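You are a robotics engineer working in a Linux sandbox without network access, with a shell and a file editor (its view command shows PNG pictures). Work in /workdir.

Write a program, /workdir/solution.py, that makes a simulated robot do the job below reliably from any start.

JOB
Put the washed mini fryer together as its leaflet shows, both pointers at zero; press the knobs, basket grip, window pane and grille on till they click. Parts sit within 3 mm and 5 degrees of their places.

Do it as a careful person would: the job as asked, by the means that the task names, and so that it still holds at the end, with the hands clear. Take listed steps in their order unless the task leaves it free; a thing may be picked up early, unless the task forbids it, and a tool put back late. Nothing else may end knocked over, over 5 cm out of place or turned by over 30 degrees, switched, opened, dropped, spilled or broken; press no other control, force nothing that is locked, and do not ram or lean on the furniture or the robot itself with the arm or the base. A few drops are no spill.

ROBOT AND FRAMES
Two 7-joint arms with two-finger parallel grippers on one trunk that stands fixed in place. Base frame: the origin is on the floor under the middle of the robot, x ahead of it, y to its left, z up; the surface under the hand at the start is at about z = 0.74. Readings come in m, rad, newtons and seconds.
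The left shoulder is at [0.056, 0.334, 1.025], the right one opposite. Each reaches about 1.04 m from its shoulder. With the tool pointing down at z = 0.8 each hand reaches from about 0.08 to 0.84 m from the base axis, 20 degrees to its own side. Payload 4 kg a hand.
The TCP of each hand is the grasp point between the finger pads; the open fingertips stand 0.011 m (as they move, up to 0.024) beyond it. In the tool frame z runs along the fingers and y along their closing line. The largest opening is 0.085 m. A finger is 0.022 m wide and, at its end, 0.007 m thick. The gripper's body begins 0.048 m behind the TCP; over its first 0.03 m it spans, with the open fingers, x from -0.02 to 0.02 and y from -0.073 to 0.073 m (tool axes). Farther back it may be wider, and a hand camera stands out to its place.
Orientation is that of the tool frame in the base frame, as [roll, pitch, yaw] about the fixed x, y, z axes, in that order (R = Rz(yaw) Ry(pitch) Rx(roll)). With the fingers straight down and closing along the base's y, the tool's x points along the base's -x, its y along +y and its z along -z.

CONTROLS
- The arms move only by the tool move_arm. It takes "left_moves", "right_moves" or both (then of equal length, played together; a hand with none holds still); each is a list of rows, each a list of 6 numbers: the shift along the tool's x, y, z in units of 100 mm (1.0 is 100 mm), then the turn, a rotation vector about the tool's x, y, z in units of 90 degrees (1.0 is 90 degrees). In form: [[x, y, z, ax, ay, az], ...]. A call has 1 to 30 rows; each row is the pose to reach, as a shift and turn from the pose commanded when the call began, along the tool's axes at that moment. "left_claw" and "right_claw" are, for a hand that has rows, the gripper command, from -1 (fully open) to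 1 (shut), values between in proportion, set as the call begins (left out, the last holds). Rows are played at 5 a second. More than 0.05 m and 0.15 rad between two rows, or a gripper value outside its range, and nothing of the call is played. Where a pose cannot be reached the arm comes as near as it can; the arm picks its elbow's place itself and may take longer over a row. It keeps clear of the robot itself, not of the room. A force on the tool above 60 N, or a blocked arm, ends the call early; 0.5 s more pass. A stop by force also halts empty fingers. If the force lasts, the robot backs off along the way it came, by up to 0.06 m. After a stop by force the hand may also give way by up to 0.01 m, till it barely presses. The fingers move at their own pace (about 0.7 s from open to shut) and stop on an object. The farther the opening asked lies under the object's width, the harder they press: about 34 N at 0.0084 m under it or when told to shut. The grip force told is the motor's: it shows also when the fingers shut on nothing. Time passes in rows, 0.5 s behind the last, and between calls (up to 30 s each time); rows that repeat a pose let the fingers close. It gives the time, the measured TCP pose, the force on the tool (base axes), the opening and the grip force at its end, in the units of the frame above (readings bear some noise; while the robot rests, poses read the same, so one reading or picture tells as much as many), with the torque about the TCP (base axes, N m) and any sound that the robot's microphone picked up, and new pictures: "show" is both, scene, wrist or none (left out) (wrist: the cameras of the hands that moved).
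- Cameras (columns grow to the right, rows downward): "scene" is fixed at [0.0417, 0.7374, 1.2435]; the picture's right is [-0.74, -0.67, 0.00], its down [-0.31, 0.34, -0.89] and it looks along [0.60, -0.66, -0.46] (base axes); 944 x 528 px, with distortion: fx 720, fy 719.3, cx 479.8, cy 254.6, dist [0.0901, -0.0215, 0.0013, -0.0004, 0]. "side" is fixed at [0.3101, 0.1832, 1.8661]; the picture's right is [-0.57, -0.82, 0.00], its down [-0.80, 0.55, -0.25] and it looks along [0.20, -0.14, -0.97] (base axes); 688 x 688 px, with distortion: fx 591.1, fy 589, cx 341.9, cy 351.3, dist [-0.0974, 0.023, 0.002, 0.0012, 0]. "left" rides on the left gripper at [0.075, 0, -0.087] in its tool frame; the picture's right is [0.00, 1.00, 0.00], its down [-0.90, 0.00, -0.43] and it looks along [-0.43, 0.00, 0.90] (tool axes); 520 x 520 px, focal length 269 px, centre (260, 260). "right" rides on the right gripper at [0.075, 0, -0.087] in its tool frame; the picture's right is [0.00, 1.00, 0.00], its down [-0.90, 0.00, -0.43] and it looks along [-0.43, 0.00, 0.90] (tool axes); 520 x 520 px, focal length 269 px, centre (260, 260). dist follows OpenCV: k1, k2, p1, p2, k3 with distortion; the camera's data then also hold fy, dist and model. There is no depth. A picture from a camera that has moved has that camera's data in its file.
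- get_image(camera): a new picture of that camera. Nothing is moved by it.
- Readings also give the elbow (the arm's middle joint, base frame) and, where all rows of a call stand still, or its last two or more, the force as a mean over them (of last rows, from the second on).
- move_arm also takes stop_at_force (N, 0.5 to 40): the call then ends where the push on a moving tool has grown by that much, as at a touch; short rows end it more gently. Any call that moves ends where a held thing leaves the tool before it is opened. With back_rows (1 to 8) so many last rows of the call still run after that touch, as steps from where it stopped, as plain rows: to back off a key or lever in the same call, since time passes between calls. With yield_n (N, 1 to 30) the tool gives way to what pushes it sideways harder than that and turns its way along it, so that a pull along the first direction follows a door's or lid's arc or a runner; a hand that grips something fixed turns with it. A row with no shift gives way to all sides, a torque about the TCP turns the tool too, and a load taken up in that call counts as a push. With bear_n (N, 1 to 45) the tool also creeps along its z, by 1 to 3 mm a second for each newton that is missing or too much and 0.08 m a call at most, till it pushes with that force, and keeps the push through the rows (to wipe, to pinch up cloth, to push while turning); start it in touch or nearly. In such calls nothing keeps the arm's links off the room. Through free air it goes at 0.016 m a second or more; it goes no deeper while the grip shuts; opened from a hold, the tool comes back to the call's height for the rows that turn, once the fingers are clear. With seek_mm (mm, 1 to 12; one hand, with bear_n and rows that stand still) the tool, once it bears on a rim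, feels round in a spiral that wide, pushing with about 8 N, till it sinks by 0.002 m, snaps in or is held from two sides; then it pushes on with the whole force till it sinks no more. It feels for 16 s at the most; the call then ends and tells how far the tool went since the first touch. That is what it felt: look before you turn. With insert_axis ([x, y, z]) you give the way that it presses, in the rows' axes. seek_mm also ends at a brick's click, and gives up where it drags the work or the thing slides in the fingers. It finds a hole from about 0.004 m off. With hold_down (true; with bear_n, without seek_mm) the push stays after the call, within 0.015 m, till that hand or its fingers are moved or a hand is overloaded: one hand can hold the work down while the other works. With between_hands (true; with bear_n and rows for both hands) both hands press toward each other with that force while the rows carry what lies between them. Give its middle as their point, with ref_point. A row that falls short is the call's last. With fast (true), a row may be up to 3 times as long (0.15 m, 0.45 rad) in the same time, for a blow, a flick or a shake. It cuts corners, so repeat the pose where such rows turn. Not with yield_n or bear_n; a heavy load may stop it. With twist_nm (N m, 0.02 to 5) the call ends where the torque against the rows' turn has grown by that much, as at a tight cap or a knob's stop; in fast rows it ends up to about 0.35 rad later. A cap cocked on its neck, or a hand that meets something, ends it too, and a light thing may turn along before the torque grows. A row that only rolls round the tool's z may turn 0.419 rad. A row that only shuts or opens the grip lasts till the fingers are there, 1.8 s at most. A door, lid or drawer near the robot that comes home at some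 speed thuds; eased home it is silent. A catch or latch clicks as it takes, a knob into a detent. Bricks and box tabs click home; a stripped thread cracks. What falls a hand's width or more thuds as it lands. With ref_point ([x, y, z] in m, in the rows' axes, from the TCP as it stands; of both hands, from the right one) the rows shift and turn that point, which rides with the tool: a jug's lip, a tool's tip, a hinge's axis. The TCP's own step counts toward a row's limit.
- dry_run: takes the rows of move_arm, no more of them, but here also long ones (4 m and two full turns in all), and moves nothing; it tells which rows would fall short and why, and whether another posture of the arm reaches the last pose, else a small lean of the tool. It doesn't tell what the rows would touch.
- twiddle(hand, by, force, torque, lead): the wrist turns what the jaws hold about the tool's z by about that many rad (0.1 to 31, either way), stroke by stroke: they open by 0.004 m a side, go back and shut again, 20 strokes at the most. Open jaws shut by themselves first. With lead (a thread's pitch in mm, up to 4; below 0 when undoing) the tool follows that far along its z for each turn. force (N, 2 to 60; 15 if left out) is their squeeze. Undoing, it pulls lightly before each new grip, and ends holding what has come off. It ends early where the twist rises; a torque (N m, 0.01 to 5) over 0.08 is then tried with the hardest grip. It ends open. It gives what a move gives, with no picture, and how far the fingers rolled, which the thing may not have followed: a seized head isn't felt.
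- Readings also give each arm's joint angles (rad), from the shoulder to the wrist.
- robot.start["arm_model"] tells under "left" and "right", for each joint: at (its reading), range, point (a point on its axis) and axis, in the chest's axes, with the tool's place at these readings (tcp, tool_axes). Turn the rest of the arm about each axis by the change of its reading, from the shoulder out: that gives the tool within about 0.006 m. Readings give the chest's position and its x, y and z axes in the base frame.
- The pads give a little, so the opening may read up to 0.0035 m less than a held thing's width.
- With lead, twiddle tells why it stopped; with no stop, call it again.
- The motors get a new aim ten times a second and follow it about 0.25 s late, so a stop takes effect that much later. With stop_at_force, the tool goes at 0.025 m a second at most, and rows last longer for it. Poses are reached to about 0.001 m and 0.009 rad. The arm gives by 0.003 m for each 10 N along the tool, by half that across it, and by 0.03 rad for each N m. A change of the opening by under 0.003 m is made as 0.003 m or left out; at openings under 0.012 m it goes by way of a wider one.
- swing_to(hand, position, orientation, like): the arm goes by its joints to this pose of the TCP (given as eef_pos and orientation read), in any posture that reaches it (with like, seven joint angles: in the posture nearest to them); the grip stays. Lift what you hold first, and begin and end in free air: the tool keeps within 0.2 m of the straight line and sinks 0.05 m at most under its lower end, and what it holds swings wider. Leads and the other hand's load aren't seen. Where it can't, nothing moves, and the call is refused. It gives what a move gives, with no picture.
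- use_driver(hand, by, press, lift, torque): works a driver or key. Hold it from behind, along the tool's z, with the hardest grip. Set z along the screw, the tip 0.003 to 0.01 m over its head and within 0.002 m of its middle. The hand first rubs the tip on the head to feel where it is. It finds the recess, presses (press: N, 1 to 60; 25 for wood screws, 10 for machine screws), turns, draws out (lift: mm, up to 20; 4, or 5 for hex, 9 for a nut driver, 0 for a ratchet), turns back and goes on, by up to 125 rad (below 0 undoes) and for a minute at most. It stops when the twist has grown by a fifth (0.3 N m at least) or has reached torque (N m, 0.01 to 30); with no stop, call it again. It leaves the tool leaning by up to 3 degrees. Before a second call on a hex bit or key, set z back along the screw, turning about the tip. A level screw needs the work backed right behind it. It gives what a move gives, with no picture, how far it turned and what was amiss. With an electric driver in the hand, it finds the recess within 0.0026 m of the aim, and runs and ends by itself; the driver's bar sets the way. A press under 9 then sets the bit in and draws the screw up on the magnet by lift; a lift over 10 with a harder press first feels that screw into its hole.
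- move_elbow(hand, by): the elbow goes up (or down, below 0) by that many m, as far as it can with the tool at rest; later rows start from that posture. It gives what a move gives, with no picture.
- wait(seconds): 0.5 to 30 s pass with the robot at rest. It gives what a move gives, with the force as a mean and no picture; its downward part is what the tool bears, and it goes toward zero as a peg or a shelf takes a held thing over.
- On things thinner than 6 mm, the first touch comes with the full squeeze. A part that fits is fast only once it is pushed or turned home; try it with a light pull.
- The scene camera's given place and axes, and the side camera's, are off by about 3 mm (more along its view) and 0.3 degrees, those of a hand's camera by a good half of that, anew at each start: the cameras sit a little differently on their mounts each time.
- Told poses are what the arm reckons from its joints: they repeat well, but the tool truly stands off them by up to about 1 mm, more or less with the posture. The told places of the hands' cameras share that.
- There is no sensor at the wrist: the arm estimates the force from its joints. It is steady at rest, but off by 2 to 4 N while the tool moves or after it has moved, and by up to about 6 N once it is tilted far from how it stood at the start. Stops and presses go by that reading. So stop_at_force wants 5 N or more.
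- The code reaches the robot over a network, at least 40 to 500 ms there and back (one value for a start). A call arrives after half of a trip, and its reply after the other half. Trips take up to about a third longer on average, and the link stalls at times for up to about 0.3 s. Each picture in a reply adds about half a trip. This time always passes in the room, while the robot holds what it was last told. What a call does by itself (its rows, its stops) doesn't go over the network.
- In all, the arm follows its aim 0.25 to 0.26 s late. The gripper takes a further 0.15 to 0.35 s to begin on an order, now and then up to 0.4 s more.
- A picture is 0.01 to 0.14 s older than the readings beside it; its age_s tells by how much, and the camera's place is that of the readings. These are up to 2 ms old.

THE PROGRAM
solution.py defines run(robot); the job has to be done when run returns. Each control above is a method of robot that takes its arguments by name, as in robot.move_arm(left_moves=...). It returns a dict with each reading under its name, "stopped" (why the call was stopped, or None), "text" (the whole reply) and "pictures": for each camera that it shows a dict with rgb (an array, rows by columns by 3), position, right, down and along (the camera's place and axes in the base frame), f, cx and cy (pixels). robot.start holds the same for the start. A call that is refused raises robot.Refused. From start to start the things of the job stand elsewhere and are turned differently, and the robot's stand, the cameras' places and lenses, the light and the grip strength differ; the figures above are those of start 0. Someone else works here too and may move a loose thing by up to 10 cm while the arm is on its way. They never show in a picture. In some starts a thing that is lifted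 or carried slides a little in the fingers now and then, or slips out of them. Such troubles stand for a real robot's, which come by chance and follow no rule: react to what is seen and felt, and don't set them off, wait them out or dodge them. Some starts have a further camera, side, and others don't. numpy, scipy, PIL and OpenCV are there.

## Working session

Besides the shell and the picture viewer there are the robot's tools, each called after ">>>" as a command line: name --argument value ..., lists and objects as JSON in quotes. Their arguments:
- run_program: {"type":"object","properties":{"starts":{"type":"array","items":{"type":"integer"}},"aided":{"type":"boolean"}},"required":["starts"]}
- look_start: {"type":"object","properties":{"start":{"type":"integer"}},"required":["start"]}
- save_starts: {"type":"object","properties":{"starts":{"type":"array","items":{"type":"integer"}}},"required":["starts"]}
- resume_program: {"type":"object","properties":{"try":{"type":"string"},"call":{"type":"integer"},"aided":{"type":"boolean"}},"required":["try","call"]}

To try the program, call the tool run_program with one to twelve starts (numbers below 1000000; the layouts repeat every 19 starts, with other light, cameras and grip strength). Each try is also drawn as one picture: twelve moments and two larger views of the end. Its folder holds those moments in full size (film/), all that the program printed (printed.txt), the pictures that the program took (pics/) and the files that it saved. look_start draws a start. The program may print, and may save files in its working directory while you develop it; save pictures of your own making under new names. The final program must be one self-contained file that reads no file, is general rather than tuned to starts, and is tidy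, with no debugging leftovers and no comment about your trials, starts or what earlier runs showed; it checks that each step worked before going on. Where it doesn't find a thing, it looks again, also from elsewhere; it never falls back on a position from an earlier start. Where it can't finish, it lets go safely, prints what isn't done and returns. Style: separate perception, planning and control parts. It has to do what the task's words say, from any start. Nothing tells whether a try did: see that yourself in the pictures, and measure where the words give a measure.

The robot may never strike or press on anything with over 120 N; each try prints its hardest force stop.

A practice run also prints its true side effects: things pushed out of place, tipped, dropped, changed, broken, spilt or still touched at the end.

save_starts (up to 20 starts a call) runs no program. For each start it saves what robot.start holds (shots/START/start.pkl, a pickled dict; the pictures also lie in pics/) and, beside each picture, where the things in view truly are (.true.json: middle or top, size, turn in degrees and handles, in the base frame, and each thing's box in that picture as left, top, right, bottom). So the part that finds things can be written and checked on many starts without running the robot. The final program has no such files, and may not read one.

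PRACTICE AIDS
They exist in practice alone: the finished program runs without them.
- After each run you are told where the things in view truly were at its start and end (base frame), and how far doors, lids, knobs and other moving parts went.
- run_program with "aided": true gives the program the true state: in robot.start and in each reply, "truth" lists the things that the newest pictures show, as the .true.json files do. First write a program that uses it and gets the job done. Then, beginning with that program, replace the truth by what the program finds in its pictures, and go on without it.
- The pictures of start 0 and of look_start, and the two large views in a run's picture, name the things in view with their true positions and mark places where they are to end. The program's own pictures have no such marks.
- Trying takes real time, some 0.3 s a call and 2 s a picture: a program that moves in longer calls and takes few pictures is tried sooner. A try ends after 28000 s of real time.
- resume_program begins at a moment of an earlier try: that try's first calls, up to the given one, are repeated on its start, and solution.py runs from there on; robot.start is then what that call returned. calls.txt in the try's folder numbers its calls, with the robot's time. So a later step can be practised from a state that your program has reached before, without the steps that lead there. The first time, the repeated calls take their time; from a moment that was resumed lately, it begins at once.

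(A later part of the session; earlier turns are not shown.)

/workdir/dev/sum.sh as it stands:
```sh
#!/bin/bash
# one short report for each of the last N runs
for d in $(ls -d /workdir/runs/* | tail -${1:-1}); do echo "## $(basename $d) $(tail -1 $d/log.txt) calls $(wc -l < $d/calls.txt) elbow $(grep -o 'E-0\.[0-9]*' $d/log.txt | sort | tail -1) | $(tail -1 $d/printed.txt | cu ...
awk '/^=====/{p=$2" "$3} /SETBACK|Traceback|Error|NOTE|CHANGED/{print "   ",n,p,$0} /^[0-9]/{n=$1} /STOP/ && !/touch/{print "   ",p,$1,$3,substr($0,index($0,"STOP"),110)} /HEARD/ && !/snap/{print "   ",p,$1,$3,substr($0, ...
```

>>> run_program --starts '[100,101,102,103,104,105,106,107]' --aided true

```text
start 100: the program ran to its end; ended at 1754 s after 603 calls; force stops 0; side effects: none; picture: runs/023_start100/film.png
truly, at the start (base frame, m): enamel oil pan middle [0.547, 0.152, 0.786], turned -92.0 degrees; heating unit middle [0.584, -0.218, 0.809], turned -87.0 degrees; small mesh basket middle [0.488, 0.344, 0.786], turned -96.0 degrees; mini fryer cover middle [0.56, -0.392, 0.767], turned -86.0 degrees; grease filter pad middle [0.785, 0.277, 0.756], turned -93.0 degrees; charcoal filter pad middle [0.791, 0.392, 0.756], turned -93.0 degrees; pointer knob middle [0.685, 0.147, 0.748], turned -117.0 degrees; pointer knob middle [0.726, 0.092, 0.748], turned -69.0 degrees; basket grip middle [0.689, 0.242, 0.749], turned 172.0 degrees; window pane middle [0.709, -0.425, 0.746], turned -97.0 degrees; vent grille middle [0.803, -0.395, 0.746], turned -117.0 degrees; mini fryer housing middle [0.603, -0.05, 0.803], turned -90.0 degrees; golden spring roll middle [0.546, 0.495, 0.755], turned -3.0 degrees; golden spring roll middle [0.543, 0.543, 0.755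], turned 2.0 degrees; small nugget middle [0.641, 0.503, 0.754], turned 4.0 degrees; mini fryer leaflet middle [0.902, -0.05, 0.873], turned -90.0 degrees
truly, at the end (base frame, m): enamel oil pan middle [0.594, -0.051, 0.817], turned -90.0 degrees; heating unit middle [0.634, -0.051, 0.847], turned -90.0 degrees; small mesh basket middle [0.561, -0.05, 0.835], turned -90.0 degrees; mini fryer cover middle [0.557, -0.393, 0.767], turned -86.0 degrees; grease filter pad middle [0.785, 0.277, 0.756], turned -93.0 degrees; charcoal filter pad middle [0.791, 0.392, 0.756], turned -93.0 degrees; pointer knob middle [0.714, -0.079, 0.917], turned -90.0 degrees; pointer knob middle [0.714, -0.023, 0.917], turned -90.0 degrees; basket grip middle [0.444, -0.051, 0.881], turned -90.0 degrees; window pane middle [0.709, -0.425, 0.746], turned -97.0 degrees; vent grille middle [0.803, -0.395, 0.746], turned -117.0 degrees; golden spring roll middle [0.546, 0.495, 0.755], turned -3.0 degrees; golden spring roll middle [0.543, 0.543, 0.755], turned 2.0 degrees; small nugget middle [0.641, 0.503, 0.754], turned 4.0 degrees; draining tray middle [0.61, 0.567, 0.746], turned -90.0 degrees; small nugget middle [0.641, 0.567, 0.754], turned -10.0 degrees
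the heating unit is not in the fingers; trying again
the heating unit is not in the fingers; trying again
the temperature knob is not in the fingers; trying again
the temperature knob is not to be seen; trying again
the temperature knob is not in the fingers; trying again
the temperature knob is not in the fingers; trying again
the temperature knob is not in the fingers; trying again
the temperature knob is not in the fingers; trying again
the basket is not in the fingers; trying again
the basket grip is not in the fingers; trying again
the basket grip is not in the fingers; trying again
the cover is not in the fingers; trying again
there is no way to the cover; trying again
there is no way to the cover; trying again
there is no way to the cover; trying again
Not done: fitting the cover, fitting the window pane, fitting the grease filter pad, fitting the charcoal filter pad, fitting the grille, checking the fryer, checking the temperature knob, checking the timer knob, checking the basket grip

start 101: the program ran to its end; ended at 1562 s after 719 calls; force stops 0; side effects: none; picture: runs/023_start101/film.png
truly, at the start (base frame, m): enamel oil pan middle [0.564, 0.15, 0.786], turned -92.0 degrees; heating unit middle [0.529, -0.224, 0.809], turned -91.0 degrees; small mesh basket middle [0.557, 0.338, 0.786], turned -72.0 degrees; mini fryer cover middle [0.527, -0.405, 0.767], turned -90.0 degrees; grease filter pad middle [0.802, 0.245, 0.756], turned -119.0 degrees; charcoal filter pad middle [0.858, 0.345, 0.756], turned -119.0 degrees; pointer knob middle [0.712, 0.072, 0.748], turned -112.0 degrees; pointer knob middle [0.69, 0.176, 0.748], turned -93.0 degrees; basket grip middle [0.714, 0.355, 0.749], turned -169.0 degrees;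 window pane middle [0.706, -0.421, 0.746], turned -92.0 degrees; vent grille middle [0.72, -0.268, 0.746], turned -87.0 degrees; golden spring roll middle [0.546, 0.495, 0.755], turned -3.0 degrees; golden spring roll middle [0.543, 0.543, 0.755], turned 2.0 degrees; small nugget middle [0.641, 0.503, 0.754], turned 4.0 degrees; golden spring roll middle [0.546, 0.591, 0.755], turned -2.0 degrees; draining tray middle [0.61, 0.567, 0.746], turned -90.0 degrees
truly, at the end (base frame, m): enamel oil pan middle [0.594, -0.051, 0.817], turned -90.0 degrees; heating unit middle [0.634, -0.051, 0.847], turned -90.0 degrees; small mesh basket middle [0.559, -0.051, 0.835], turned -90.0 degrees; mini fryer cover middle [0.595, -0.051, 0.883], turned -90.0 degrees; grease filter pad middle [0.647, -0.05, 0.881], turned -90.0 degrees; charcoal filter pad middle [0.647, -0.05, 0.888], turned -90.0 degrees; pointer knob middle [0.714, -0.023, 0.917], turned -89.0 degrees; pointer knob middle [0.715, -0.079, 0.917], turned -90.0 degrees; basket grip middle [0.442, -0.052, 0.881], turned -89.0 degrees; window pane middle [0.547, -0.051, 0.881], turned -90.0 degrees; vent grille middle [0.647, -0.051, 0.89], turned -89.0 degrees; golden spring roll middle [0.546, 0.495, 0.755], turned -3.0 degrees; golden spring roll middle [0.543, 0.543, 0.755], turned 2.0 degrees; small nugget middle [0.641, 0.503, 0.754], turned 4.0 degrees; golden spring roll middle [0.546, 0.591, 0.755], turned -2.0 degrees; draining tray middle [0.61, 0.567, 0.746], turned -90.0 degrees
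the temperature knob is not in the fingers; trying again
the window pane is not in the fingers; trying again
the grease filter pad is not in the fingers; trying again
the grease filter pad is not in the fingers; trying again
the grease filter pad is not in the fingers; trying again
the grease filter pad is not in the fingers; trying again
the grease filter pad is not in the fingers; trying again
the charcoal filter pad is not in the fingers; trying again
the charcoal filter pad is not in the fingers; trying again
the grille is not in the fingers; trying again
The fryer is put together.

start 102: the program ran to its end; ended at 722 s after 223 calls; force stops 0; side effects: none; picture: runs/023_start102/film.png
truly, at the start (base frame, m): enamel oil pan middle [0.504, 0.152, 0.786], turned -90.0 degrees; heating unit middle [0.536, -0.231, 0.809], turned -95.0 degrees; small mesh basket middle [0.558, 0.354, 0.786], turned -77.0 degrees; mini fryer cover middle [0.495, -0.41, 0.767], turned -95.0 degrees; grease filter pad middle [0.778, 0.265, 0.756], turned -99.0 degrees; charcoal filter pad middle [0.796, 0.379, 0.756], turned -99.0 degrees; pointer knob middle [0.697, 0.195, 0.748], turned -67.0 degrees; pointer knob middle [0.646, 0.183, 0.748], turned -106.0 degrees; basket grip middle [0.707, 0.304, 0.749], turned 173.0 degrees; window pane middle [0.667, -0.37, 0.746], turned -61.0 degrees; vent grille middle [0.834, -0.403, 0.746], turned -96.0 degrees; mini fryer housing middle [0.603, -0.05, 0.803], turned -90.0 degrees; golden spring roll middle [0.546, 0.495, 0.755], turned -3.0 degrees; golden spring roll middle [0.543, 0.543, 0.755], turned 2.0 degrees; small nugget middle [0.641, 0.503, 0.754], turned 4.0 degrees
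truly, at the end (base frame, m): enamel oil pan middle [0.594, -0.049, 0.817], turned -90.0 degrees; heating unit middle [0.636, -0.05, 0.848], turned -90.0 degrees; small mesh basket middle [0.558, 0.354, 0.786], turned -77.0 degrees; mini fryer cover middle [0.495, -0.41, 0.767], turned -95.0 degrees; grease filter pad middle [0.778, 0.265, 0.756], turned -99.0 degrees; charcoal filter pad middle [0.796, 0.379, 0.756], turned -99.0 degrees; pointer knob middle [0.697, 0.195, 0.748], turned -67.0 degrees; pointer knob middle [0.753, -0.038, 0.753], turned 164.0 degrees; basket grip middle [0.707, 0.304, 0.749], turned 173.0 degrees; window pane middle [0.667, -0.37, 0.746], turned -61.0 degrees; vent grille middle [0.834, -0.403, 0.746], turned -96.0 degrees; golden spring roll middle [0.546, 0.495, 0.755], turned -3.0 degrees; golden spring roll middle [0.543, 0.543, 0.755], turned 2.0 degrees; small nugget middle [0.641, 0.503, 0.754], turned 4.0 degrees; golden spring roll middle [0.546, 0.591, 0.755], turned -2.0 degrees; draining tray middle [0.61, 0.567, 0.746], turned -90.0 degrees
the temperature knob is not in the fingers; trying again
the temperature knob is not to be seen; trying again
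there is no way to the temperature knob; trying again
the temperature knob is not to be seen; trying again
Not done: fitting the temperature knob, fitting the timer knob, fitting the basket, fitting the basket grip, fitting the cover, fitting the window pane, fitting the grease filter pad, fitting the charcoal filter pad, fitting the grille, checking the fryer, checking the temperature knob, checking the timer knob, checking the basket grip

start 103: the program ran to its end; ended at 929 s after 282 calls; force stops 0; side effects: none; picture: runs/023_start103/film.png
truly, at the start (base frame, m): enamel oil pan middle [0.502, 0.145, 0.786], turned -97.0 degrees; heating unit middle [0.603, -0.226, 0.809], turned -90.0 degrees; small mesh basket middle [0.483, 0.337, 0.786], turned -102.0 degrees; mini fryer cover middle [0.478, -0.41, 0.767], turned -85.0 degrees; grease filter pad middle [0.78, 0.246, 0.756], turned -92.0 degrees; charcoal filter pad middle [0.783, 0.361, 0.756], turned -92.0 degrees; pointer knob middle [0.702, 0.158, 0.748], turned -60.0 degrees; pointer knob middle [0.726, 0.104, 0.748], turned -75.0 degrees; basket grip middle [0.682, 0.347, 0.749], turned 177.0 degrees; window pane middle [0.664, -0.422, 0.746], turned -122.0 degrees; vent grille middle [0.88, -0.366, 0.746], turned -57.0 degrees; mini fryer housing middle [0.603, -0.05, 0.803], turned -90.0 degrees
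truly, at the end (base frame, m): enamel oil pan middle [0.592, -0.048, 0.817], turned -90.0 degrees; heating unit middle [0.663, -0.269, 0.844], turned -131.0 degrees; small mesh basket middle [0.483, 0.337, 0.786], turned -102.0 degrees; mini fryer cover middle [0.478, -0.41, 0.767], turned -85.0 degrees; grease filter pad middle [0.78, 0.246, 0.756], turned -92.0 degrees; charcoal filter pad middle [0.783, 0.361, 0.756], turned -92.0 degrees; pointer knob middle [0.702, 0.158, 0.748], turned -60.0 degrees; pointer knob middle [0.726, 0.104, 0.748], turned -75.0 degrees; basket grip middle [0.682, 0.347, 0.749], turned 177.0 degrees; window pane middle [0.664, -0.422, 0.746], turned -122.0 degrees; vent grille middle [0.88, -0.366, 0.746], turned -57.0 degrees; golden spring roll middle [0.546, 0.495, 0.755], turned -3.0 degrees; golden spring roll middle [0.543, 0.543, 0.755], turned 2.0 degrees; small nugget middle [0.641, 0.503, 0.754], turned 4.0 degrees; golden spring roll middle [0.546, 0.591, 0.755], turned -2.0 degrees; draining tray middle [0.61, 0.567, 0.746], turned -90.0 degrees
the heating unit is not in the fingers; trying again
there is no way to the heating unit; trying again
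there is no way to the heating unit; trying again
there is no way to the heating unit; trying again
Not done: fitting the heating unit, fitting the temperature knob, fitting the timer knob, fitting the basket, fitting the basket grip, fitting the cover, fitting the window pane, fitting the grease filter pad, fitting the charcoal filter pad, fitting the grille, checking the fryer, checking the temperature knob, checking the timer knob, checking the basket grip

start 104: the program ran to its end; ended at 2534 s after 920 calls; force stops 0; side effects: none; picture: runs/023_start104/film.png
truly, at the start (base frame, m): enamel oil pan middle [0.499, 0.156, 0.786], turned -97.0 degrees; heating unit middle [0.545, -0.226, 0.809], turned -90.0 degrees; small mesh basket middle [0.563, 0.341, 0.786], turned -84.0 degrees; mini fryer cover middle [0.523, -0.418, 0.767], turned -81.0 degrees; grease filter pad middle [0.813, 0.26, 0.756], turned -79.0 degrees; charcoal filter pad middle [0.791, 0.373, 0.756], turned -79.0 degrees; pointer knob middle [0.723, 0.168, 0.748], turned -98.0 degrees; pointer knob middle [0.682, 0.093, 0.748], turned -59.0 degrees; basket grip middle [0.66, 0.186, 0.749], turned -158.0 degrees; window pane middle [0.694, -0.45, 0.746], turned -119.0 degrees; vent grille middle [0.708, -0.307, 0.746], turned -96.0 degrees; mini fryer housing middle [0.603, -0.05, 0.803], turned -90.0 degrees; golden spring roll middle [0.546, 0.495, 0.755], turned -3.0 degrees; golden spring roll middle [0.543, 0.543, 0.755], turned 2.0 degrees; small nugget middle [0.641, 0.503, 0.754], turned 4.0 degrees
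truly, at the end (base frame, m): enamel oil pan middle [0.596, -0.049, 0.817], turned -89.0 degrees; heating unit middle [0.635, -0.048, 0.847], turned -90.0 degrees; small mesh basket middle [0.559, -0.05, 0.835], turned -89.0 degrees; mini fryer cover middle [0.596, -0.048, 0.883], turned -89.0 degrees; grease filter pad middle [0.648, -0.048, 0.881], turned 91.0 degrees; charcoal filter pad middle [0.634, -0.034, 0.896], turned -88.0 degrees; pointer knob middle [0.716, -0.076, 0.917], turned -90.0 degrees; pointer knob middle [0.715, -0.02, 0.917], turned -90.0 degrees; basket grip middle [0.442, -0.052, 0.881], turned -89.0 degrees; window pane middle [0.548, -0.048, 0.881], turned -90.0 degrees; vent grille middle [0.708, -0.307, 0.746], turned -96.0 degrees; golden spring roll middle [0.546, 0.495, 0.755], turned -3.0 degrees; golden spring roll middle [0.543, 0.543, 0.755], turned 2.0 degrees; small nugget middle [0.641, 0.503, 0.754], turned 4.0 degrees; golden spring roll middle [0.546, 0.591, 0.755], turned -2.0 degrees; draining tray middle [0.61, 0.567, 0.746], turned -90.0 degrees
the heating unit is not in the fingers; trying again
the temperature knob is not in the fingers; trying again
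the temperature knob is not in the fingers; trying again
the cover is not in the fingers; trying again
the fryer is not to be seen
the fryer is not to be seen
the fryer is not to be seen
the fryer is not to be seen
the window pane is not in the fingers; trying again
the grease filter pad is not in the fingers; trying again
the grease filter pad is not in the fingers; trying again
the charcoal filter pad is not in the fingers; trying again
the fingers met something above the charcoal filter pad; trying again
the fingers met something above the charcoal filter pad; trying again
the fingers met something above the charcoal filter pad; trying again
the fingers met something above the charcoal filter pad; trying again
the fingers met something above the charcoal filter pad; trying again
the fingers met something above the charcoal filter pad; trying again
the fingers met something above the charcoal filter pad; trying again
the fingers met something above the charcoal filter pad; trying again
the fingers met something above the charcoal filter pad; trying again
the fingers met something above the charcoal filter pad; trying again
the fingers met something above the charcoal filter pad; trying again
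the fingers met something above the charcoal filter pad; trying again
the fingers met something above the charcoal filter pad; trying again
the fingers met something above the charcoal filter pad; trying again
the fingers met something above the charcoal filter pad; trying again
Not done: fitting the charcoal filter pad, fitting the grille, checking the fryer, checking the temperature knob, checking the timer knob, checking the basket grip

start 105: the program ran to its end; ended at 1578 s after 555 calls; force stops 0; side effects: none; picture: runs/023_start105/film.png
truly, at the start (base frame, m): enamel oil pan middle [0.552, 0.149, 0.786], turned -97.0 degrees; heating unit middle [0.607, -0.223, 0.809], turned -89.0 degrees; small mesh basket middle [0.503, 0.35, 0.786], turned -79.0 degrees; mini fryer cover middle [0.465, -0.404, 0.767], turned -89.0 degrees; grease filter pad middle [0.779, 0.231, 0.756], turned -87.0 degrees; charcoal filter pad middle [0.773, 0.346, 0.756], turned -87.0 degrees; pointer knob middle [0.697, 0.096, 0.748], turned -116.0 degrees; pointer knob middle [0.768, 0.074, 0.748], turned -94.0 degrees; basket grip middle [0.662, 0.34, 0.749], turned -174.0 degrees; window pane middle [0.692, -0.388, 0.746], turned -106.0 degrees; vent grille middle [0.839, -0.367, 0.746], turned -119.0 degrees; mini fryer housing middle [0.603, -0.05, 0.803], turned -90.0 degrees; golden spring roll middle [0.546, 0.495, 0.755], turned -3.0 degrees; golden spring roll middle [0.543, 0.543, 0.755], turned 2.0 degrees; small nugget middle [0.641, 0.503, 0.754], turned 4.0 degrees; golden spring roll middle [0.546, 0.591, 0.755], turned -2.0 degrees
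truly, at the end (base frame, m): enamel oil pan middle [0.594, -0.05, 0.817], turned -90.0 degrees; heating unit middle [0.634, -0.049, 0.847], turned -90.0 degrees; small mesh basket middle [0.561, -0.051, 0.835], turned -90.0 degrees; mini fryer cover middle [0.594, -0.051, 0.883], turned -90.0 degrees; grease filter pad middle [0.779, 0.231, 0.756], turned -87.0 degrees; charcoal filter pad middle [0.773, 0.346, 0.756], turned -87.0 degrees; pointer knob middle [0.714, -0.077, 0.917], turned -90.0 degrees; pointer knob middle [0.714, -0.021, 0.917], turned -89.0 degrees; basket grip middle [0.444, -0.052, 0.881], turned -89.0 degrees; window pane middle [0.546, -0.049, 0.884], turned -95.0 degrees; vent grille middle [0.839, -0.367, 0.746], turned -119.0 degrees; golden spring roll middle [0.546, 0.495, 0.755], turned -3.0 degrees; golden spring roll middle [0.543, 0.543, 0.755], turned 2.0 degrees; small nugget middle [0.641, 0.503, 0.754], turned 4.0 degrees; golden spring roll middle [0.546, 0.591, 0.755], turned -2.0 degrees; draining tray middle [0.61, 0.567, 0.746], turned -90.0 degrees
the window pane is not in the fingers; trying again
the fingers met something above the window pane; trying again
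the fingers met something above the window pane; trying again
the fingers met something above the window pane; trying again
the fingers met something above the window pane; trying again
the fingers met something above the window pane; trying again
the fingers met something above the window pane; trying again
the fingers met something above the window pane; trying again
the fingers met something above the window pane; trying again
the fingers met something above the window pane; trying again
the fingers met something above the window pane; trying again
the fingers met something above the window pane; trying again
the fingers met something above the window pane; trying again
the fingers met something above the window pane; trying again
the fingers met something above the window pane; trying again
the fingers met something above the window pane; trying again
Not done: fitting the window pane, fitting the grease filter pad, fitting the charcoal filter pad, fitting the grille, checking the fryer, checking the temperature knob, checking the timer knob, checking the basket grip

start 106: the program ran to its end; ended at 1184 s after 463 calls; force stops 0; side effects: none; picture: runs/023_start106/film.png
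truly, at the start (base frame, m): enamel oil pan middle [0.564, 0.15, 0.786], turned -80.0 degrees; heating unit middle [0.598, -0.227, 0.809], turned -86.0 degrees; small mesh basket middle [0.562, 0.357, 0.786], turned -84.0 degrees; mini fryer cover middle [0.534, -0.401, 0.767], turned -89.0 degrees; grease filter pad middle [0.777, 0.234, 0.756], turned -91.0 degrees; charcoal filter pad middle [0.779, 0.349, 0.756], turned -91.0 degrees; pointer knob middle [0.711, 0.215, 0.748], turned -116.0 degrees; pointer knob middle [0.72, 0.073, 0.748], turned -78.0 degrees; basket grip middle [0.701, 0.342, 0.749], turned 177.0 degrees; window pane middle [0.683, -0.384, 0.746], turned -80.0 degrees; vent grille middle [0.775, -0.408, 0.746], turned -74.0 degrees; mini fryer housing middle [0.603, -0.05, 0.803], turned -90.0 degrees; golden spring roll middle [0.546, 0.495, 0.755], turned -3.0 degrees; golden spring roll middle [0.543, 0.543, 0.755], turned 2.0 degrees; small nugget middle [0.641, 0.503, 0.754], turned 4.0 degrees; golden spring roll middle [0.546, 0.591, 0.755], turned -2.0 degrees
truly, at the end (base frame, m): enamel oil pan middle [0.595, -0.05, 0.817], turned -90.0 degrees; heating unit middle [0.634, -0.051, 0.847], turned -90.0 degrees; small mesh basket middle [0.559, -0.051, 0.835], turned -90.0 degrees; mini fryer cover middle [0.594, -0.05, 0.883], turned -90.0 degrees; grease filter pad middle [0.634, -0.041, 0.896], turned -80.0 degrees; charcoal filter pad middle [0.779, 0.349, 0.756], turned -91.0 degrees; pointer knob middle [0.714, -0.079, 0.917], turned -90.0 degrees; pointer knob middle [0.714, -0.023, 0.917], turned -89.0 degrees; basket grip middle [0.442, -0.052, 0.881], turned -89.0 degrees; window pane middle [0.546, -0.05, 0.881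], turned -90.0 degrees; vent grille middle [0.775, -0.408, 0.746], turned -74.0 degrees; golden spring roll middle [0.546, 0.495, 0.755], turned -3.0 degrees; golden spring roll middle [0.543, 0.543, 0.755], turned 2.0 degrees; small nugget middle [0.641, 0.503, 0.754], turned 4.0 degrees; golden spring roll middle [0.546, 0.591, 0.755], turned -2.0 degrees; draining tray middle [0.61, 0.567, 0.746], turned -90.0 degrees
the timer knob is not in the fingers; trying again
the window pane is not in the fingers; trying again
the grease filter pad is not in the fingers; trying again
the grease filter pad is not in the fingers; trying again
the fingers met something above the grease filter pad; trying again
there is no way to the grease filter pad; trying again
the fingers met something above the grease filter pad; trying again
the fingers met something above the grease filter pad; trying again
there is no way to the grease filter pad; trying again
the fingers met something above the grease filter pad; trying again
Not done: fitting the grease filter pad, fitting the charcoal filter pad, fitting the grille, checking the fryer, checking the temperature knob, checking the timer knob, checking the basket grip

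start 107: the program ran to its end; ended at 639 s after 248 calls; force stops 0; side effects: none; picture: runs/023_start107/film.png
truly, at the start (base frame, m): enamel oil pan middle [0.452, 0.146, 0.786], turned -85.0 degrees; heating unit middle [0.546, -0.225, 0.809], turned -97.0 degrees; small mesh basket middle [0.531, 0.353, 0.786], turned -70.0 degrees; mini fryer cover middle [0.519, -0.42, 0.767], turned -97.0 degrees; grease filter pad middle [0.778, 0.254, 0.756], turned -108.0 degrees; charcoal filter pad middle [0.814, 0.363, 0.756], turned -108.0 degrees; pointer knob middle [0.704, 0.165, 0.748], turned -67.0 degrees; pointer knob middle [0.712, 0.087, 0.748], turned -79.0 degrees; basket grip middle [0.647, 0.192, 0.749], turned -168.0 degrees; window pane middle [0.704, -0.297, 0.746], turned -94.0 degrees; vent grille middle [0.698, -0.449, 0.746], turned -92.0 degrees; mini fryer housing middle [0.603, -0.05, 0.803], turned -90.0 degrees
truly, at the end (base frame, m): enamel oil pan middle [0.595, -0.05, 0.817], turned -90.0 degrees; heating unit middle [0.636, -0.051, 0.848], turned -90.0 degrees; small mesh basket middle [0.531, 0.353, 0.786], turned -70.0 degrees; mini fryer cover middle [0.519, -0.42, 0.767], turned -97.0 degrees; grease filter pad middle [0.778, 0.254, 0.756], turned -108.0 degrees; charcoal filter pad middle [0.814, 0.363, 0.756], turned -108.0 degrees; pointer knob middle [0.725, 0.01, 0.748], turned 99.0 degrees; pointer knob middle [0.718, -0.078, 0.917], turned -89.0 degrees; basket grip middle [0.647, 0.192, 0.749], turned -168.0 degrees; window pane middle [0.704, -0.297, 0.746], turned -94.0 degrees; vent grille middle [0.698, -0.449, 0.746], turned -92.0 degrees; golden spring roll middle [0.546, 0.495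, 0.755], turned -3.0 degrees; golden spring roll middle [0.543, 0.543, 0.755], turned 2.0 degrees; small nugget middle [0.641, 0.503, 0.754], turned 4.0 degrees; golden spring roll middle [0.546, 0.591, 0.755], turned -2.0 degrees; draining tray middle [0.61, 0.567, 0.746], turned -90.0 degrees
the timer knob is not in the fingers; trying again
the timer knob is not to be seen; trying again
there is no way to the timer knob; trying again
the timer knob is not to be seen; trying again
Not done: fitting the timer knob, fitting the basket, fitting the basket grip, fitting the cover, fitting the window pane, fitting the grease filter pad, fitting the charcoal filter pad, fitting the grille, checking the fryer, checking the temperature knob, checking the timer knob, checking the basket grip
```

```bash
cd /workdir; bash dev/sum.sh 8 22 | cut -c1-150
```

```text
## 023_start100 END cpu 1283 wall 4590 calls 603 elbow E-0.40 | Not done: fitting the cover, fitting the window pane, fitting the grease filter 
 NOTE drops {'heating unit': 1, 'temperature knob': 1, 'basket': 1, 'basket grip': 1, 'window pane': 1, 'grease filter pad': 2, 'charcoal filter pad':
 89 heating unit NOTE fallen heating unit None103
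 102 heating unit NOTE found heating unit (0.6297 -0.1969 0.7400 y6.6 t0.1)
 114 heating unit NOTE DROP heating unit [-1. 1. 4.] [1. 1. 1.]
 118 heating unit SETBACK the heating unit is not in the fingers
 128 heating unit NOTE fallen heating unit (0.6889 -0.0138 0.8928 y92.4 t87.9)261
 128 heating unit NOTE righting (('right',), '(0.3308 0.1139 0.7647 y65.7 t14.0)')265
 133 heating unit SETBACK the heating unit is not in the fingers
 146 heating unit NOTE fallen heating unit (0.6377 -0.0509 0.7860 y0.2 t0.5)408
 154 heating unit GAUGE 0.77 d[-1.5 -0.7 -6.3] a1.2 NOTE slid
 179 temperature knob NOTE DROP temperature knob [1. 7. 4.] [-1. 0. -0.]
 183 temperature knob SETBACK the temperature knob is not in the fingers
 194 temperature knob NOTE fallen temperature knob None485
 233 temperature knob NOTE found temperature knob None
 233 temperature knob SETBACK the temperature knob is not to be seen
 243 temperature knob NOTE fallen temperature knob (0.6956 -0.0645 0.9122 y-2.2 t81.3)638
 248 temperature knob SETBACK the temperature knob is not in the fingers
 261 temperature knob NOTE fallen temperature knob (0.6960 -0.0540 0.9146 y-2.5 t81.7)665
 266 temperature knob SETBACK the temperature knob is not in the fingers
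 279 temperature knob NOTE fallen temperature knob (0.6978 -0.0592 0.9292 y-1.0 t81.0)698
 284 temperature knob SETBACK the temperature knob is not in the fingers
 297 temperature knob NOTE fallen temperature knob (0.6950 -0.0612 0.9090 y81.2 t81.0)726
## 023_start101 END cpu 468 wall 3505 calls 719 elbow E-0.43 | The fryer is put together.
 NOTE drops {'temperature knob': 1, 'window pane': 1, 'grease filter pad': 2, 'charcoal filter pad': 2, 'grille': 1}
 75 housing NOTE found basket (0.5586 0.3383 0.7401 y17.6 t0.0)
 155 temperature knob NOTE DROP temperature knob [-4. 65. 4.] [ 1. 1. -1.]
 159 temperature knob SETBACK the temperature knob is not in the fingers
 170 temperature knob NOTE fallen temperature knob (0.7175 -0.0150 0.9135 y5.4 t25.3)216
 225 timer knob NOTE TWIST 4
 310 cover GAUGE 0.89 d[-0.1 -0.6 -4.5] a0.1 NOTE slid
 window pane 336 convey<convey<insert STOP 10 (right hand): the held thing left the tool 
 337 window pane SETBACK the window pane is not in the fingers
 350 window pane NOTE fallen window pane (0.5802 -0.2675 0.7405 y6.0 t0.0)268
 362 window pane GAUGE 0.92 d[-0.1 -0.1 -3.7] a0.4 NOTE slid
 401 grease filter NOTE DROP grease filter pad [-3. 39. 4.] [-2. -8. -0.]
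 405 grease filter SETBACK the grease filter pad is not in the fingers
 417 grease filter NOTE fallen grease filter pad (0.6472 -0.0128 0.8918 y-0.3 t18.9)305
 grease filter 439 convey<convey<insert STOP 4 (left hand): the held thing left the tool 
 440 grease filter SETBACK the grease filter pad is not in the fingers
 455 grease filter NOTE fallen grease filter pad (0.5726 0.1302 0.7407 y20.6 t0.0)333
 grease filter 461 rise<convey<convey STOP 3 (left hand): the held thing left the tool 
 462 grease filter SETBACK the grease filter pad is not in the fingers
 477 grease filter NOTE fallen grease filter pad (0.5725 0.1297 0.7405 y19.9 t0.0)353
 grease filter 484 convey<convey<insert STOP 3 (left hand): the held thing left the tool 
 485 grease filter SETBACK the grease filter pad is not in the fingers
## 023_start102 END cpu 403 wall 1909 calls 223 elbow E-0.44 | Not done: fitting the temperature knob, fitting the timer knob, fitting the bask
 NOTE drops {'temperature knob': 1, 'cover': 1, 'window pane': 1, 'grease filter pad': 2, 'charcoal filter pad': 2, 'grille': 1}
 103 temperature knob NOTE DROP temperature knob [ 9. -1. 4.] [-1. -0. 0.]
 temperature knob 104 grip<convey<insert HEARD thud
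 107 temperature knob SETBACK the temperature knob is not in the fingers
 118 temperature knob NOTE fallen temperature knob None134
 157 temperature knob NOTE found temperature knob None
 157 temperature knob SETBACK the temperature knob is not to be seen
 167 temperature knob NOTE fallen temperature knob (0.7420 -0.0491 0.8170 y69.5 t91.2)260
 167 temperature knob NOTE righting None267
 167 temperature knob SETBACK there is no way to the temperature knob
 177 temperature knob NOTE fallen temperature knob None304
 220 temperature knob NOTE found temperature knob None
 220 temperature knob SETBACK the temperature knob is not to be seen
## 023_start103 END cpu 1195 wall 3511 calls 282 elbow E-0.42 | Not done: fitting the heating unit, fitting the temperature knob, fitting the ti
 NOTE drops {'heating unit': 1, 'basket': 1, 'window pane': 1, 'grease filter pad': 2, 'charcoal filter pad': 2, 'grille': 1}
 77 heating unit NOTE DROP heating unit [ 2. -69. 4.] [-1. 0. -0.]
 81 heating unit SETBACK the heating unit is not in the fingers
 97 heating unit NOTE fallen heating unit None295
 141 heating unit NOTE found heating unit (0.6622 -0.1431 0.8465 y-64.1 t88.7)
 141 heating unit NOTE righting None528
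 149 heating unit MEASURE heating unit (0.6139 -0.2244 0.8363 y-36.2 t86.0) CHANGED
 153 heating unit MEASURE heating unit (0.6110 -0.2229 0.8383 y-34.9 t83.5) CHANGED
 153 heating unit NOTE righting None535
 153 heating unit SETBACK there is no way to the heating unit
 163 heating unit NOTE fallen heating unit None629
 212 heating unit NOTE found heating unit (0.6142 -0.2247 0.8378 y-40.0 t86.5)
 212 heating unit NOTE righting None882
 212 heating unit SETBACK there is no way to the heating unit
 222 heating unit NOTE fallen heating unit None955
 279 heating unit NOTE found heating unit (0.6148 -0.2249 0.8382 y-45.0 t86.7)
 279 heating unit NOTE righting None1194
 279 heating unit SETBACK there is no way to the heating unit
## 023_start104 END cpu 1119 wall 5518 calls 920 elbow E-0.43 | Not done: fitting the charcoal filter pad, fitting the grille, checking the frye
 NOTE drops {'heating unit': 1, 'temperature knob': 1, 'cover': 1, 'window pane': 1, 'grease filter pad': 2, 'charcoal filter pad': 2, 'grille': 1}
 75 heating unit NOTE DROP heating unit [-4. -5. 4.] [-0. -0. 2.]
 79 heating unit SETBACK the heating unit is not in the fingers
 89 heating unit NOTE fallen heating unit (0.6366 -0.0519 0.7905 y0.4 t9.5)250
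 122 temperature knob NOTE DROP temperature knob [ 7. 94. 4.] [ 2. -1. -1.]
 temperature knob 123 grip<convey<insert HEARD thud
 126 temperature knob SETBACK the temperature knob is not in the fingers
 140 temperature knob NOTE fallen temperature knob (0.7317 0.0813 0.7585 y47.1 t173.4)271
 140 temperature knob NOTE righting (('left',), '(0.4928 0.1357 0.7541 y-71.7 t81.0)')280
 149 temperature knob SETBACK the temperature knob is not in the fingers
 167 temperature knob NOTE fallen temperature knob (0.7320 0.0809 0.7592 y-120.2 t175.3)298
 167 temperature knob NOTE righting (('left',), '(0.5085 0.1403 0.7543 y-88.5 t88.7)')310
 200 temperature knob NOTE fallen temperature knob None347
 208 temperature knob NOTE found temperature knob (0.5052 0.1373 0.7526 y83.4 t93.5)
 208 temperature knob NOTE righting (('left',), '(0.3787 0.0577 0.7446 y28.7 t18.5)')452
 231 temperature knob NOTE fallen temperature knob (0.3761 0.0542 0.7399 y32.2 t0.0)468
 357 cover NOTE DROP cover [ 1. -16. 4.] [-1. -1. 1.]
 361 cover SETBACK the cover is not in the fingers
 365 cover SETBACK the fryer is not to be seen
 369 cover SETBACK the fryer is not to be seen
 373 cover SETBACK the fryer is not to be seen
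 377 cover SETBACK the fryer is not to be seen
## 023_start105 END cpu 836 wall 3872 calls 555 elbow E-0.44 | Not done: fitting the window pane, fitting the grease filter pad, fitting the ch
 NOTE drops {'window pane': 1, 'grease filter pad': 2, 'charcoal filter pad': 2, 'grille': 1}
 75 heating unit NOTE fallen heating unit None110
 89 heating unit NOTE found heating unit (0.5325 -0.2416 0.7403 y0.0 t0.1)
 160 timer knob NOTE TWIST 8
 274 window pane NOTE DROP window pane [2. 4. 4.] [ 0. 1. -7.]
 278 window pane SETBACK the window pane is not in the fingers
 291 window pane MEASURE window pane (0.5453 -0.0491 0.8780 y-4.8 t0.5) CHANGED
 293 window pane NOTE fallen window pane (0.5451 -0.0492 0.8771 y175.1 t0.0)212
 297 window pane SETBACK the fingers met something above the window pane
 310 window pane MEASURE window pane (0.5453 -0.0492 0.8780 y-4.8 t0.8) CHANGED
 312 window pane NOTE fallen window pane (0.5452 -0.0494 0.8776 y175.1 t0.0)256
 316 window pane SETBACK the fingers met something above the window pane
 329 window pane MEASURE window pane (0.5456 -0.0491 0.8781 y-4.8 t0.6) CHANGED
 331 window pane NOTE fallen window pane (0.5450 -0.0493 0.8772 y175.1 t0.0)302
 335 window pane SETBACK the fingers met something above the window pane
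 348 window pane MEASURE window pane (0.5453 -0.0488 0.8778 y-4.8 t0.7) CHANGED
 350 window pane NOTE fallen window pane (0.5452 -0.0493 0.8771 y175.1 t0.0)358
 354 window pane SETBACK the fingers met something above the window pane
 367 window pane MEASURE window pane (0.5455 -0.0490 0.8779 y-4.8 t0.8) CHANGED
 369 window pane NOTE fallen window pane (0.5451 -0.0495 0.8770 y175.1 t0.0)415
 373 window pane SETBACK the fingers met something above the window pane
 386 window pane MEASURE window pane (0.5454 -0.0492 0.8779 y-4.8 t0.7) CHANGED
## 023_start106 END cpu 422 wall 2787 calls 463 elbow E-0.42 | Not done: fitting the grease filter pad, fitting the charcoal filter pad, fittin
 NOTE drops {'timer knob': 1, 'window pane': 1, 'grease filter pad': 2, 'charcoal filter pad': 2, 'grille': 1}
 129 timer knob NOTE DROP timer knob [ 3. 97. 4.] [1. 1. 1.]
 timer knob 130 grip<convey<insert HEARD thud
 133 timer knob SETBACK the timer knob is not in the fingers
 147 timer knob NOTE fallen timer knob (0.7105 0.0729 0.7401 y5.5 t0.0)110
 timer knob 162 bear<insert<bring STOP 5 (left hand): it sank and bears again, or is held from two sides HEARD snap
 timer knob 162 seek
 186 basket GAUGE 0.80 d[-5.5 0.1 -7.6] a3.5 NOTE slid
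 278 window pane NOTE DROP window pane [ 4. -28. 4.] [-0. 1. 1.]
 282 window pane SETBACK the window pane is not in the fingers
 293 window pane NOTE fallen window pane (0.5506 -0.0790 0.8779 y1.6 t0.1)176
 347 grease filter NOTE DROP grease filter pad [-9. 7. 4.] [ 5. -3. 3.]
 351 grease filter SETBACK the grease filter pad is not in the fingers
 363 grease filter NOTE fallen grease filter pad (0.6676 -0.0418 0.8884 y-1.4 t93.1)213
 369 grease filter SETBACK the grease filter pad is not in the fingers
 382 grease filter NOTE fallen grease filter pad (0.6653 -0.0489 0.8837 y136.0 t96.2)247
 387 grease filter SETBACK the fingers met something above the grease filter pad
 398 grease filter NOTE fallen grease filter pad (0.6653 -0.0504 0.8816 y126.4 t97.5)276
 398 grease filter NOTE righting None288
 398 grease filter SETBACK there is no way to the grease filter pad
 412 grease filter NOTE fallen grease filter pad (0.6658 -0.0484 0.8841 y156.8 t100.1)325
 417 grease filter SETBACK the fingers met something above the grease filter pad
## 023_start107 END cpu 378 wall 1818 calls 248 elbow E-0.41 | Not done: fitting the timer knob, fitting the basket, fitting the basket grip, f
 NOTE drops {'timer knob': 1, 'grease filter pad': 2, 'charcoal filter pad': 2, 'grille': 1}
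 132 timer knob NOTE DROP timer knob [-2. 62. 4.] [-2. -1. -0.]
 timer knob 133 grip<convey<insert HEARD thud
 136 timer knob SETBACK the timer knob is not in the fingers
 147 timer knob NOTE fallen timer knob None124
 186 timer knob NOTE found timer knob None
 186 timer knob SETBACK the timer knob is not to be seen
 196 timer knob NOTE fallen timer knob (0.7163 0.0144 0.8743 y-164.1 t73.9)253
 196 timer knob NOTE righting None263
 196 timer knob SETBACK there is no way to the timer knob
 206 timer knob NOTE fallen timer knob None279
 245 timer knob NOTE found timer knob None
 245 timer knob SETBACK the timer knob is not to be seen
```

```bash
cd /workdir; for d in runs/01[2-9]* runs/02*; do awk -v d=$(basename $d) '/^=====/{p=$2" "$3} /left the tool/{ if (prev !~ /DROP/) print d,p,$1,$3,$4,$5,$6,$7,$8, substr($0,index($0,"STOP"),8)} {prev=$0}' $d/log.txt; done | cut -c1-140
```

```text
012_start27 timer knob 89 convey<insert<bring l [0.72, 0.0975, 0.9163] n12 STOP  5 
012_start30 oil pan 31 convey<insert<bring l [0.562, 0.1439, 0.9879] n13 STOP  7 
014_start31 basket cpu 117 lower<insert<bring {'stop_at_force': 7} l [0.4828, -0.0494, STOP  21
014_start31 grease filter 220 convey<insert<bring l [0.6443, -0.0489, 0.9312] n16 STOP  16
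014_start34 basket cpu 110 convey<insert<bring l [0.468, 0.1735, 0.952] n21 STOP  10
016_start41 timer knob 100 convey<insert<bring l [0.7403, 0.0807, 0.9303] n12 STOP  6 
016_start42 window pane 161 convey<insert<bring r [0.6118, -0.1914, 0.9552] n20 STOP  12
016_start45 timer knob 100 convey<insert<bring l [0.6998, 0.1051, 0.9198] n13 STOP  6 
016_start46 basket cpu 153 convey<insert<bring l [0.4339, 0.2065, 0.9184] n20 STOP  7 
016_start47 oil pan 32 convey<insert<bring l [0.5135, 0.2234, 0.9758] n14 STOP  5 
020_start51 heating unit 53 convey<insert<bring r [0.6839, -0.2426, 0.9754] n8 STOP  5 
020_start54 basket cpu 184 convey<insert<bring l [0.4447, 0.1858, 0.9166] n19 STOP  6 
020_start54 window pane 294 convey<insert<bring r [0.549, -0.2242, 0.9262] n20 STOP  11
022_start68 cover cpu 268 rise<convey<insert r [0.5342, -0.4005, 0.8273] n3 STOP  3 
022_start68 grille cpu 377 rise<convey<insert r [0.7737, -0.4049, 0.7901] n3 STOP  3 
022_start69 grease filter 228 convey<insert<bring l [0.583, 0.2002, 0.8016] n17 STOP  3 
022_start70 grease filter 228 rise<convey<insert r [0.6488, -0.0515, 0.9292] n3 STOP  3 
022_start72 basket cpu 127 convey<insert<bring l [0.4267, 0.2514, 0.8765] n21 STOP  6 
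022_start75 heating unit 56 rise<convey<insert r [0.5993, -0.2404, 0.8962] n3 STOP  3 
022_start75 grease filter 238 convey<insert<bring l [0.6453, -0.0493, 0.9341] n15 STOP  15
023_start100 basket cpu 392 rise<convey<convey l [0.4105, 0.3525, 0.8714] n3 STOP  3 
023_start100 basket grip 497 convey<convey<set_down r [0.3334, 0.0305, 0.8085] n27 STOP  7 
023_start100 cover cpu 550 rise<convey<convey r [0.5603, -0.3939, 0.8283] n3 STOP  3 
023_start101 window pane 336 convey<convey<insert r [0.5688, -0.2513, 0.8929] n21 STOP  10
023_start101 grease filter 439 convey<convey<insert l [0.5991, 0.123, 0.8757] n12 STOP  4 
023_start101 grease filter 461 rise<convey<convey l [0.5712, 0.1316, 0.7919] n3 STOP  3 
023_start101 grease filter 484 convey<convey<insert l [0.5978, 0.1248, 0.8677] n14 STOP  3 
023_start101 grease filter 507 convey<convey<insert l [0.6449, 0.048, 0.9545] n14 STOP  9 
023_start101 grille cpu 672 convey<convey<insert r [0.6877, -0.2476, 0.8738] n16 STOP  4 awk: fatal: cannot open file `runs/013_start30/log.txt' for reading: No such file or directory
```

```bash
cd /workdir; grep -n "===== cover" runs/023_start100/log.txt; awk '/===== cover/{f=1} f' runs/023_start100/log.txt | grep -v "travel<\|PIC" | sed -n 1,50p | cut -c1-210
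```

```text
778:===== cover cpu 901 wall 3891
===== cover cpu 901 wall 3891
    follow measure cover 0.91 seen 1.00 [-0.1 -0.6  0.5] a0.0
    follow measure cover 0.91 seen 1.00 [0.  0.  0.2] a0.3
  MEASURE cover (0.5602 -0.3933 0.7409 y4.3 t0.1) 
  SEATED False [ -33.  -341.9 -116.8] a4.6
  TAKE ('right',) spin -86 lean [0. 0.] w 13 (0.5601 -0.3933 0.7400 y4.3 t0.0) -> (0.5948 -0.0515 0.8565 y-0.3 t0.1)
    follow aim cover 0.91 seen 0.82 [ 0.6 -0.4  0.5] a0.1
547 1522 shift<take<bring  r [0.5595, -0.3932, 0.8288] n3 F[1.4, 0.8, 2.1] g31.8/0 E-0.38/0.01  
548 1525 lower<take<bring {'stop_at_force': 7} r [0.5599, -0.3932, 0.8032] n8 F[2.0, 0.8, 0.6] g31.8/0 E-0.38/0.02  
549 1526 grip<take<bring  r [0.5597, -0.3932, 0.8034] n1 F[0.8, -0.3, 2.0] g14.0/41 E-0.38/0.02  
550 1528 rise<convey<convey  r [0.5603, -0.3939, 0.8283] n3 F[0.2, 1.0, 1.0] g0.0/33 E-0.38/0.02 STOP  3 (right hand): the held thing left the tool 
551 1529 rise<convey<convey   
  SETBACK the cover is not in the fingers
552 1531 rise<recover<persist  r [0.5602, -0.3933, 0.8684] n4 F[0.4, -0.2, 0.4] g0.0/31 E-0.38/0.02  
    follow inspect_alone oil pan 0.75 seen 1.00 [-0.1 -0.2 -0. ] a0.0
  SEARCH cover r1 h1 cpu912 
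  SEARCH cover r184 h1 cpu931 
  SEARCH cover r1 h7 cpu938 0.64(0.5257 -0.0197 0.7778 y1.0 t0.0) 0.64(0.6007 -0.0153 0.7627 y-90.2 t0.1)
  SEARCH cover r184 h7 cpu1064 0.68(0.6319 -0.0209 0.8420 y-170.7 t135.7) 0.67(0.5294 -0.0541 0.8396 y-6.4 t146.9)
  FELL [ 0.57  -0.045  0.825] [(np.float64(0.68), np.float64(0.39), '(0.6319 -0.0209 0.8420 y-170.7 t135.7)')]
  NOTE fallen cover (0.6319 -0.0209 0.8420 y-170.7 t135.7) cpu1064
  SEATED False [ 37.   31.  -14.6] a175.0
  NOTE righting None cpu1065
  SETBACK there is no way to the cover
    follow inspect_alone oil pan 0.77 seen 1.00 [ 0.3 -0.1  0.1] a0.0
  SEARCH cover r1 h1 cpu1074 
  SEARCH cover r184 h1 cpu1074 
  SEARCH cover r1 h5 cpu1083 
  SEARCH cover r184 h5 cpu1145 0.75(0.5910 -0.0097 0.8396 y-91.5 t169.9) 0.69(0.6389 -0.0628 0.8476 y178.9 t145.4) 0.67(0.5779 -0.0020 0.8610 y-77.8 t149.1)
  FELL [ 0.58  -0.055  0.805] [(np.float64(0.75), np.float64(0.41), '(0.5910 -0.0097 0.8396 y-91.5 t169.9)')]
  NOTE fallen cover (0.5910 -0.0097 0.8396 y-91.5 t169.9) cpu1145
  SEATED False [ -4.3  42.2 -17. ] a169.9
  NOTE righting None cpu1145
577 1646 lower<drag<bring {'stop_at_force': 7} l [0.6025, 0.0597, 0.8093] n27 F[-1.7, 1.9, 1.3] g0.0/30 E0.34/0.09  
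578 1650 bear<drag<bring {'bear_n': 6} l [0.6191, 0.1582, 0.7771] n17 F[-2.0, 1.1, 0.6] g0.0/31 E0.39/0.09  
579 1652 rise<drag<bring  l [0.619, 0.1575, 0.8174] n3 F[-2.1, 2.4, 0.6] g0.0/31 E0.39/0.09  
    follow measure cover 0.18 seen 0.94 [ 1.2  0.1 -0. ] a1.7
    follow measure cover 0.19 seen 0.94 [-0.3  0.9 -1.1] a1.7
  MEASURE cover None 
    follow measure cover 0.16 seen 0.94 [ 0.4 -0.  -0.1] a2.2
    follow measure cover 0.17 seen 0.94 [-0.3  1.  -2. ] a2.1
  MEASURE cover None 
  SEARCH cover r1 h1 cpu1151 
  SEARCH cover r184 h1 cpu1160 
  SEARCH cover r1 h4 cpu1164 0.69(0.5258 -0.0604 0.7754 y179.8 t0.0) 0.68(0.5255 -0.0437 0.7745 y-0.2 t0.0) 0.67(0.5259 -0.0499 0.7762 y179.8 t0.0)
  SEARCH cover r184 h4 cpu1201 0.72(0.6251 -0.0771 0.8458 y158.5 t135.9) 0.64(0.5765 -0.0055 0.8558 y-77.5 t148.0) 0.64(0.5686 -0.0971 0.8397 y77.5 t147.2)
  FELL [ 0.57  -0.055  0.785] [(np.float64(0.69), np.float64(0.41), '(0.5258 -0.0604 0.7754 y179.8 t0.0)')]
  NOTE fallen cover (0.5258 -0.0604 0.7754 y179.8 t0.0) cpu1201
  SEATED False [-69.3  -8.9 -81.3] a179.9
  NOTE righting None cpu1202
```

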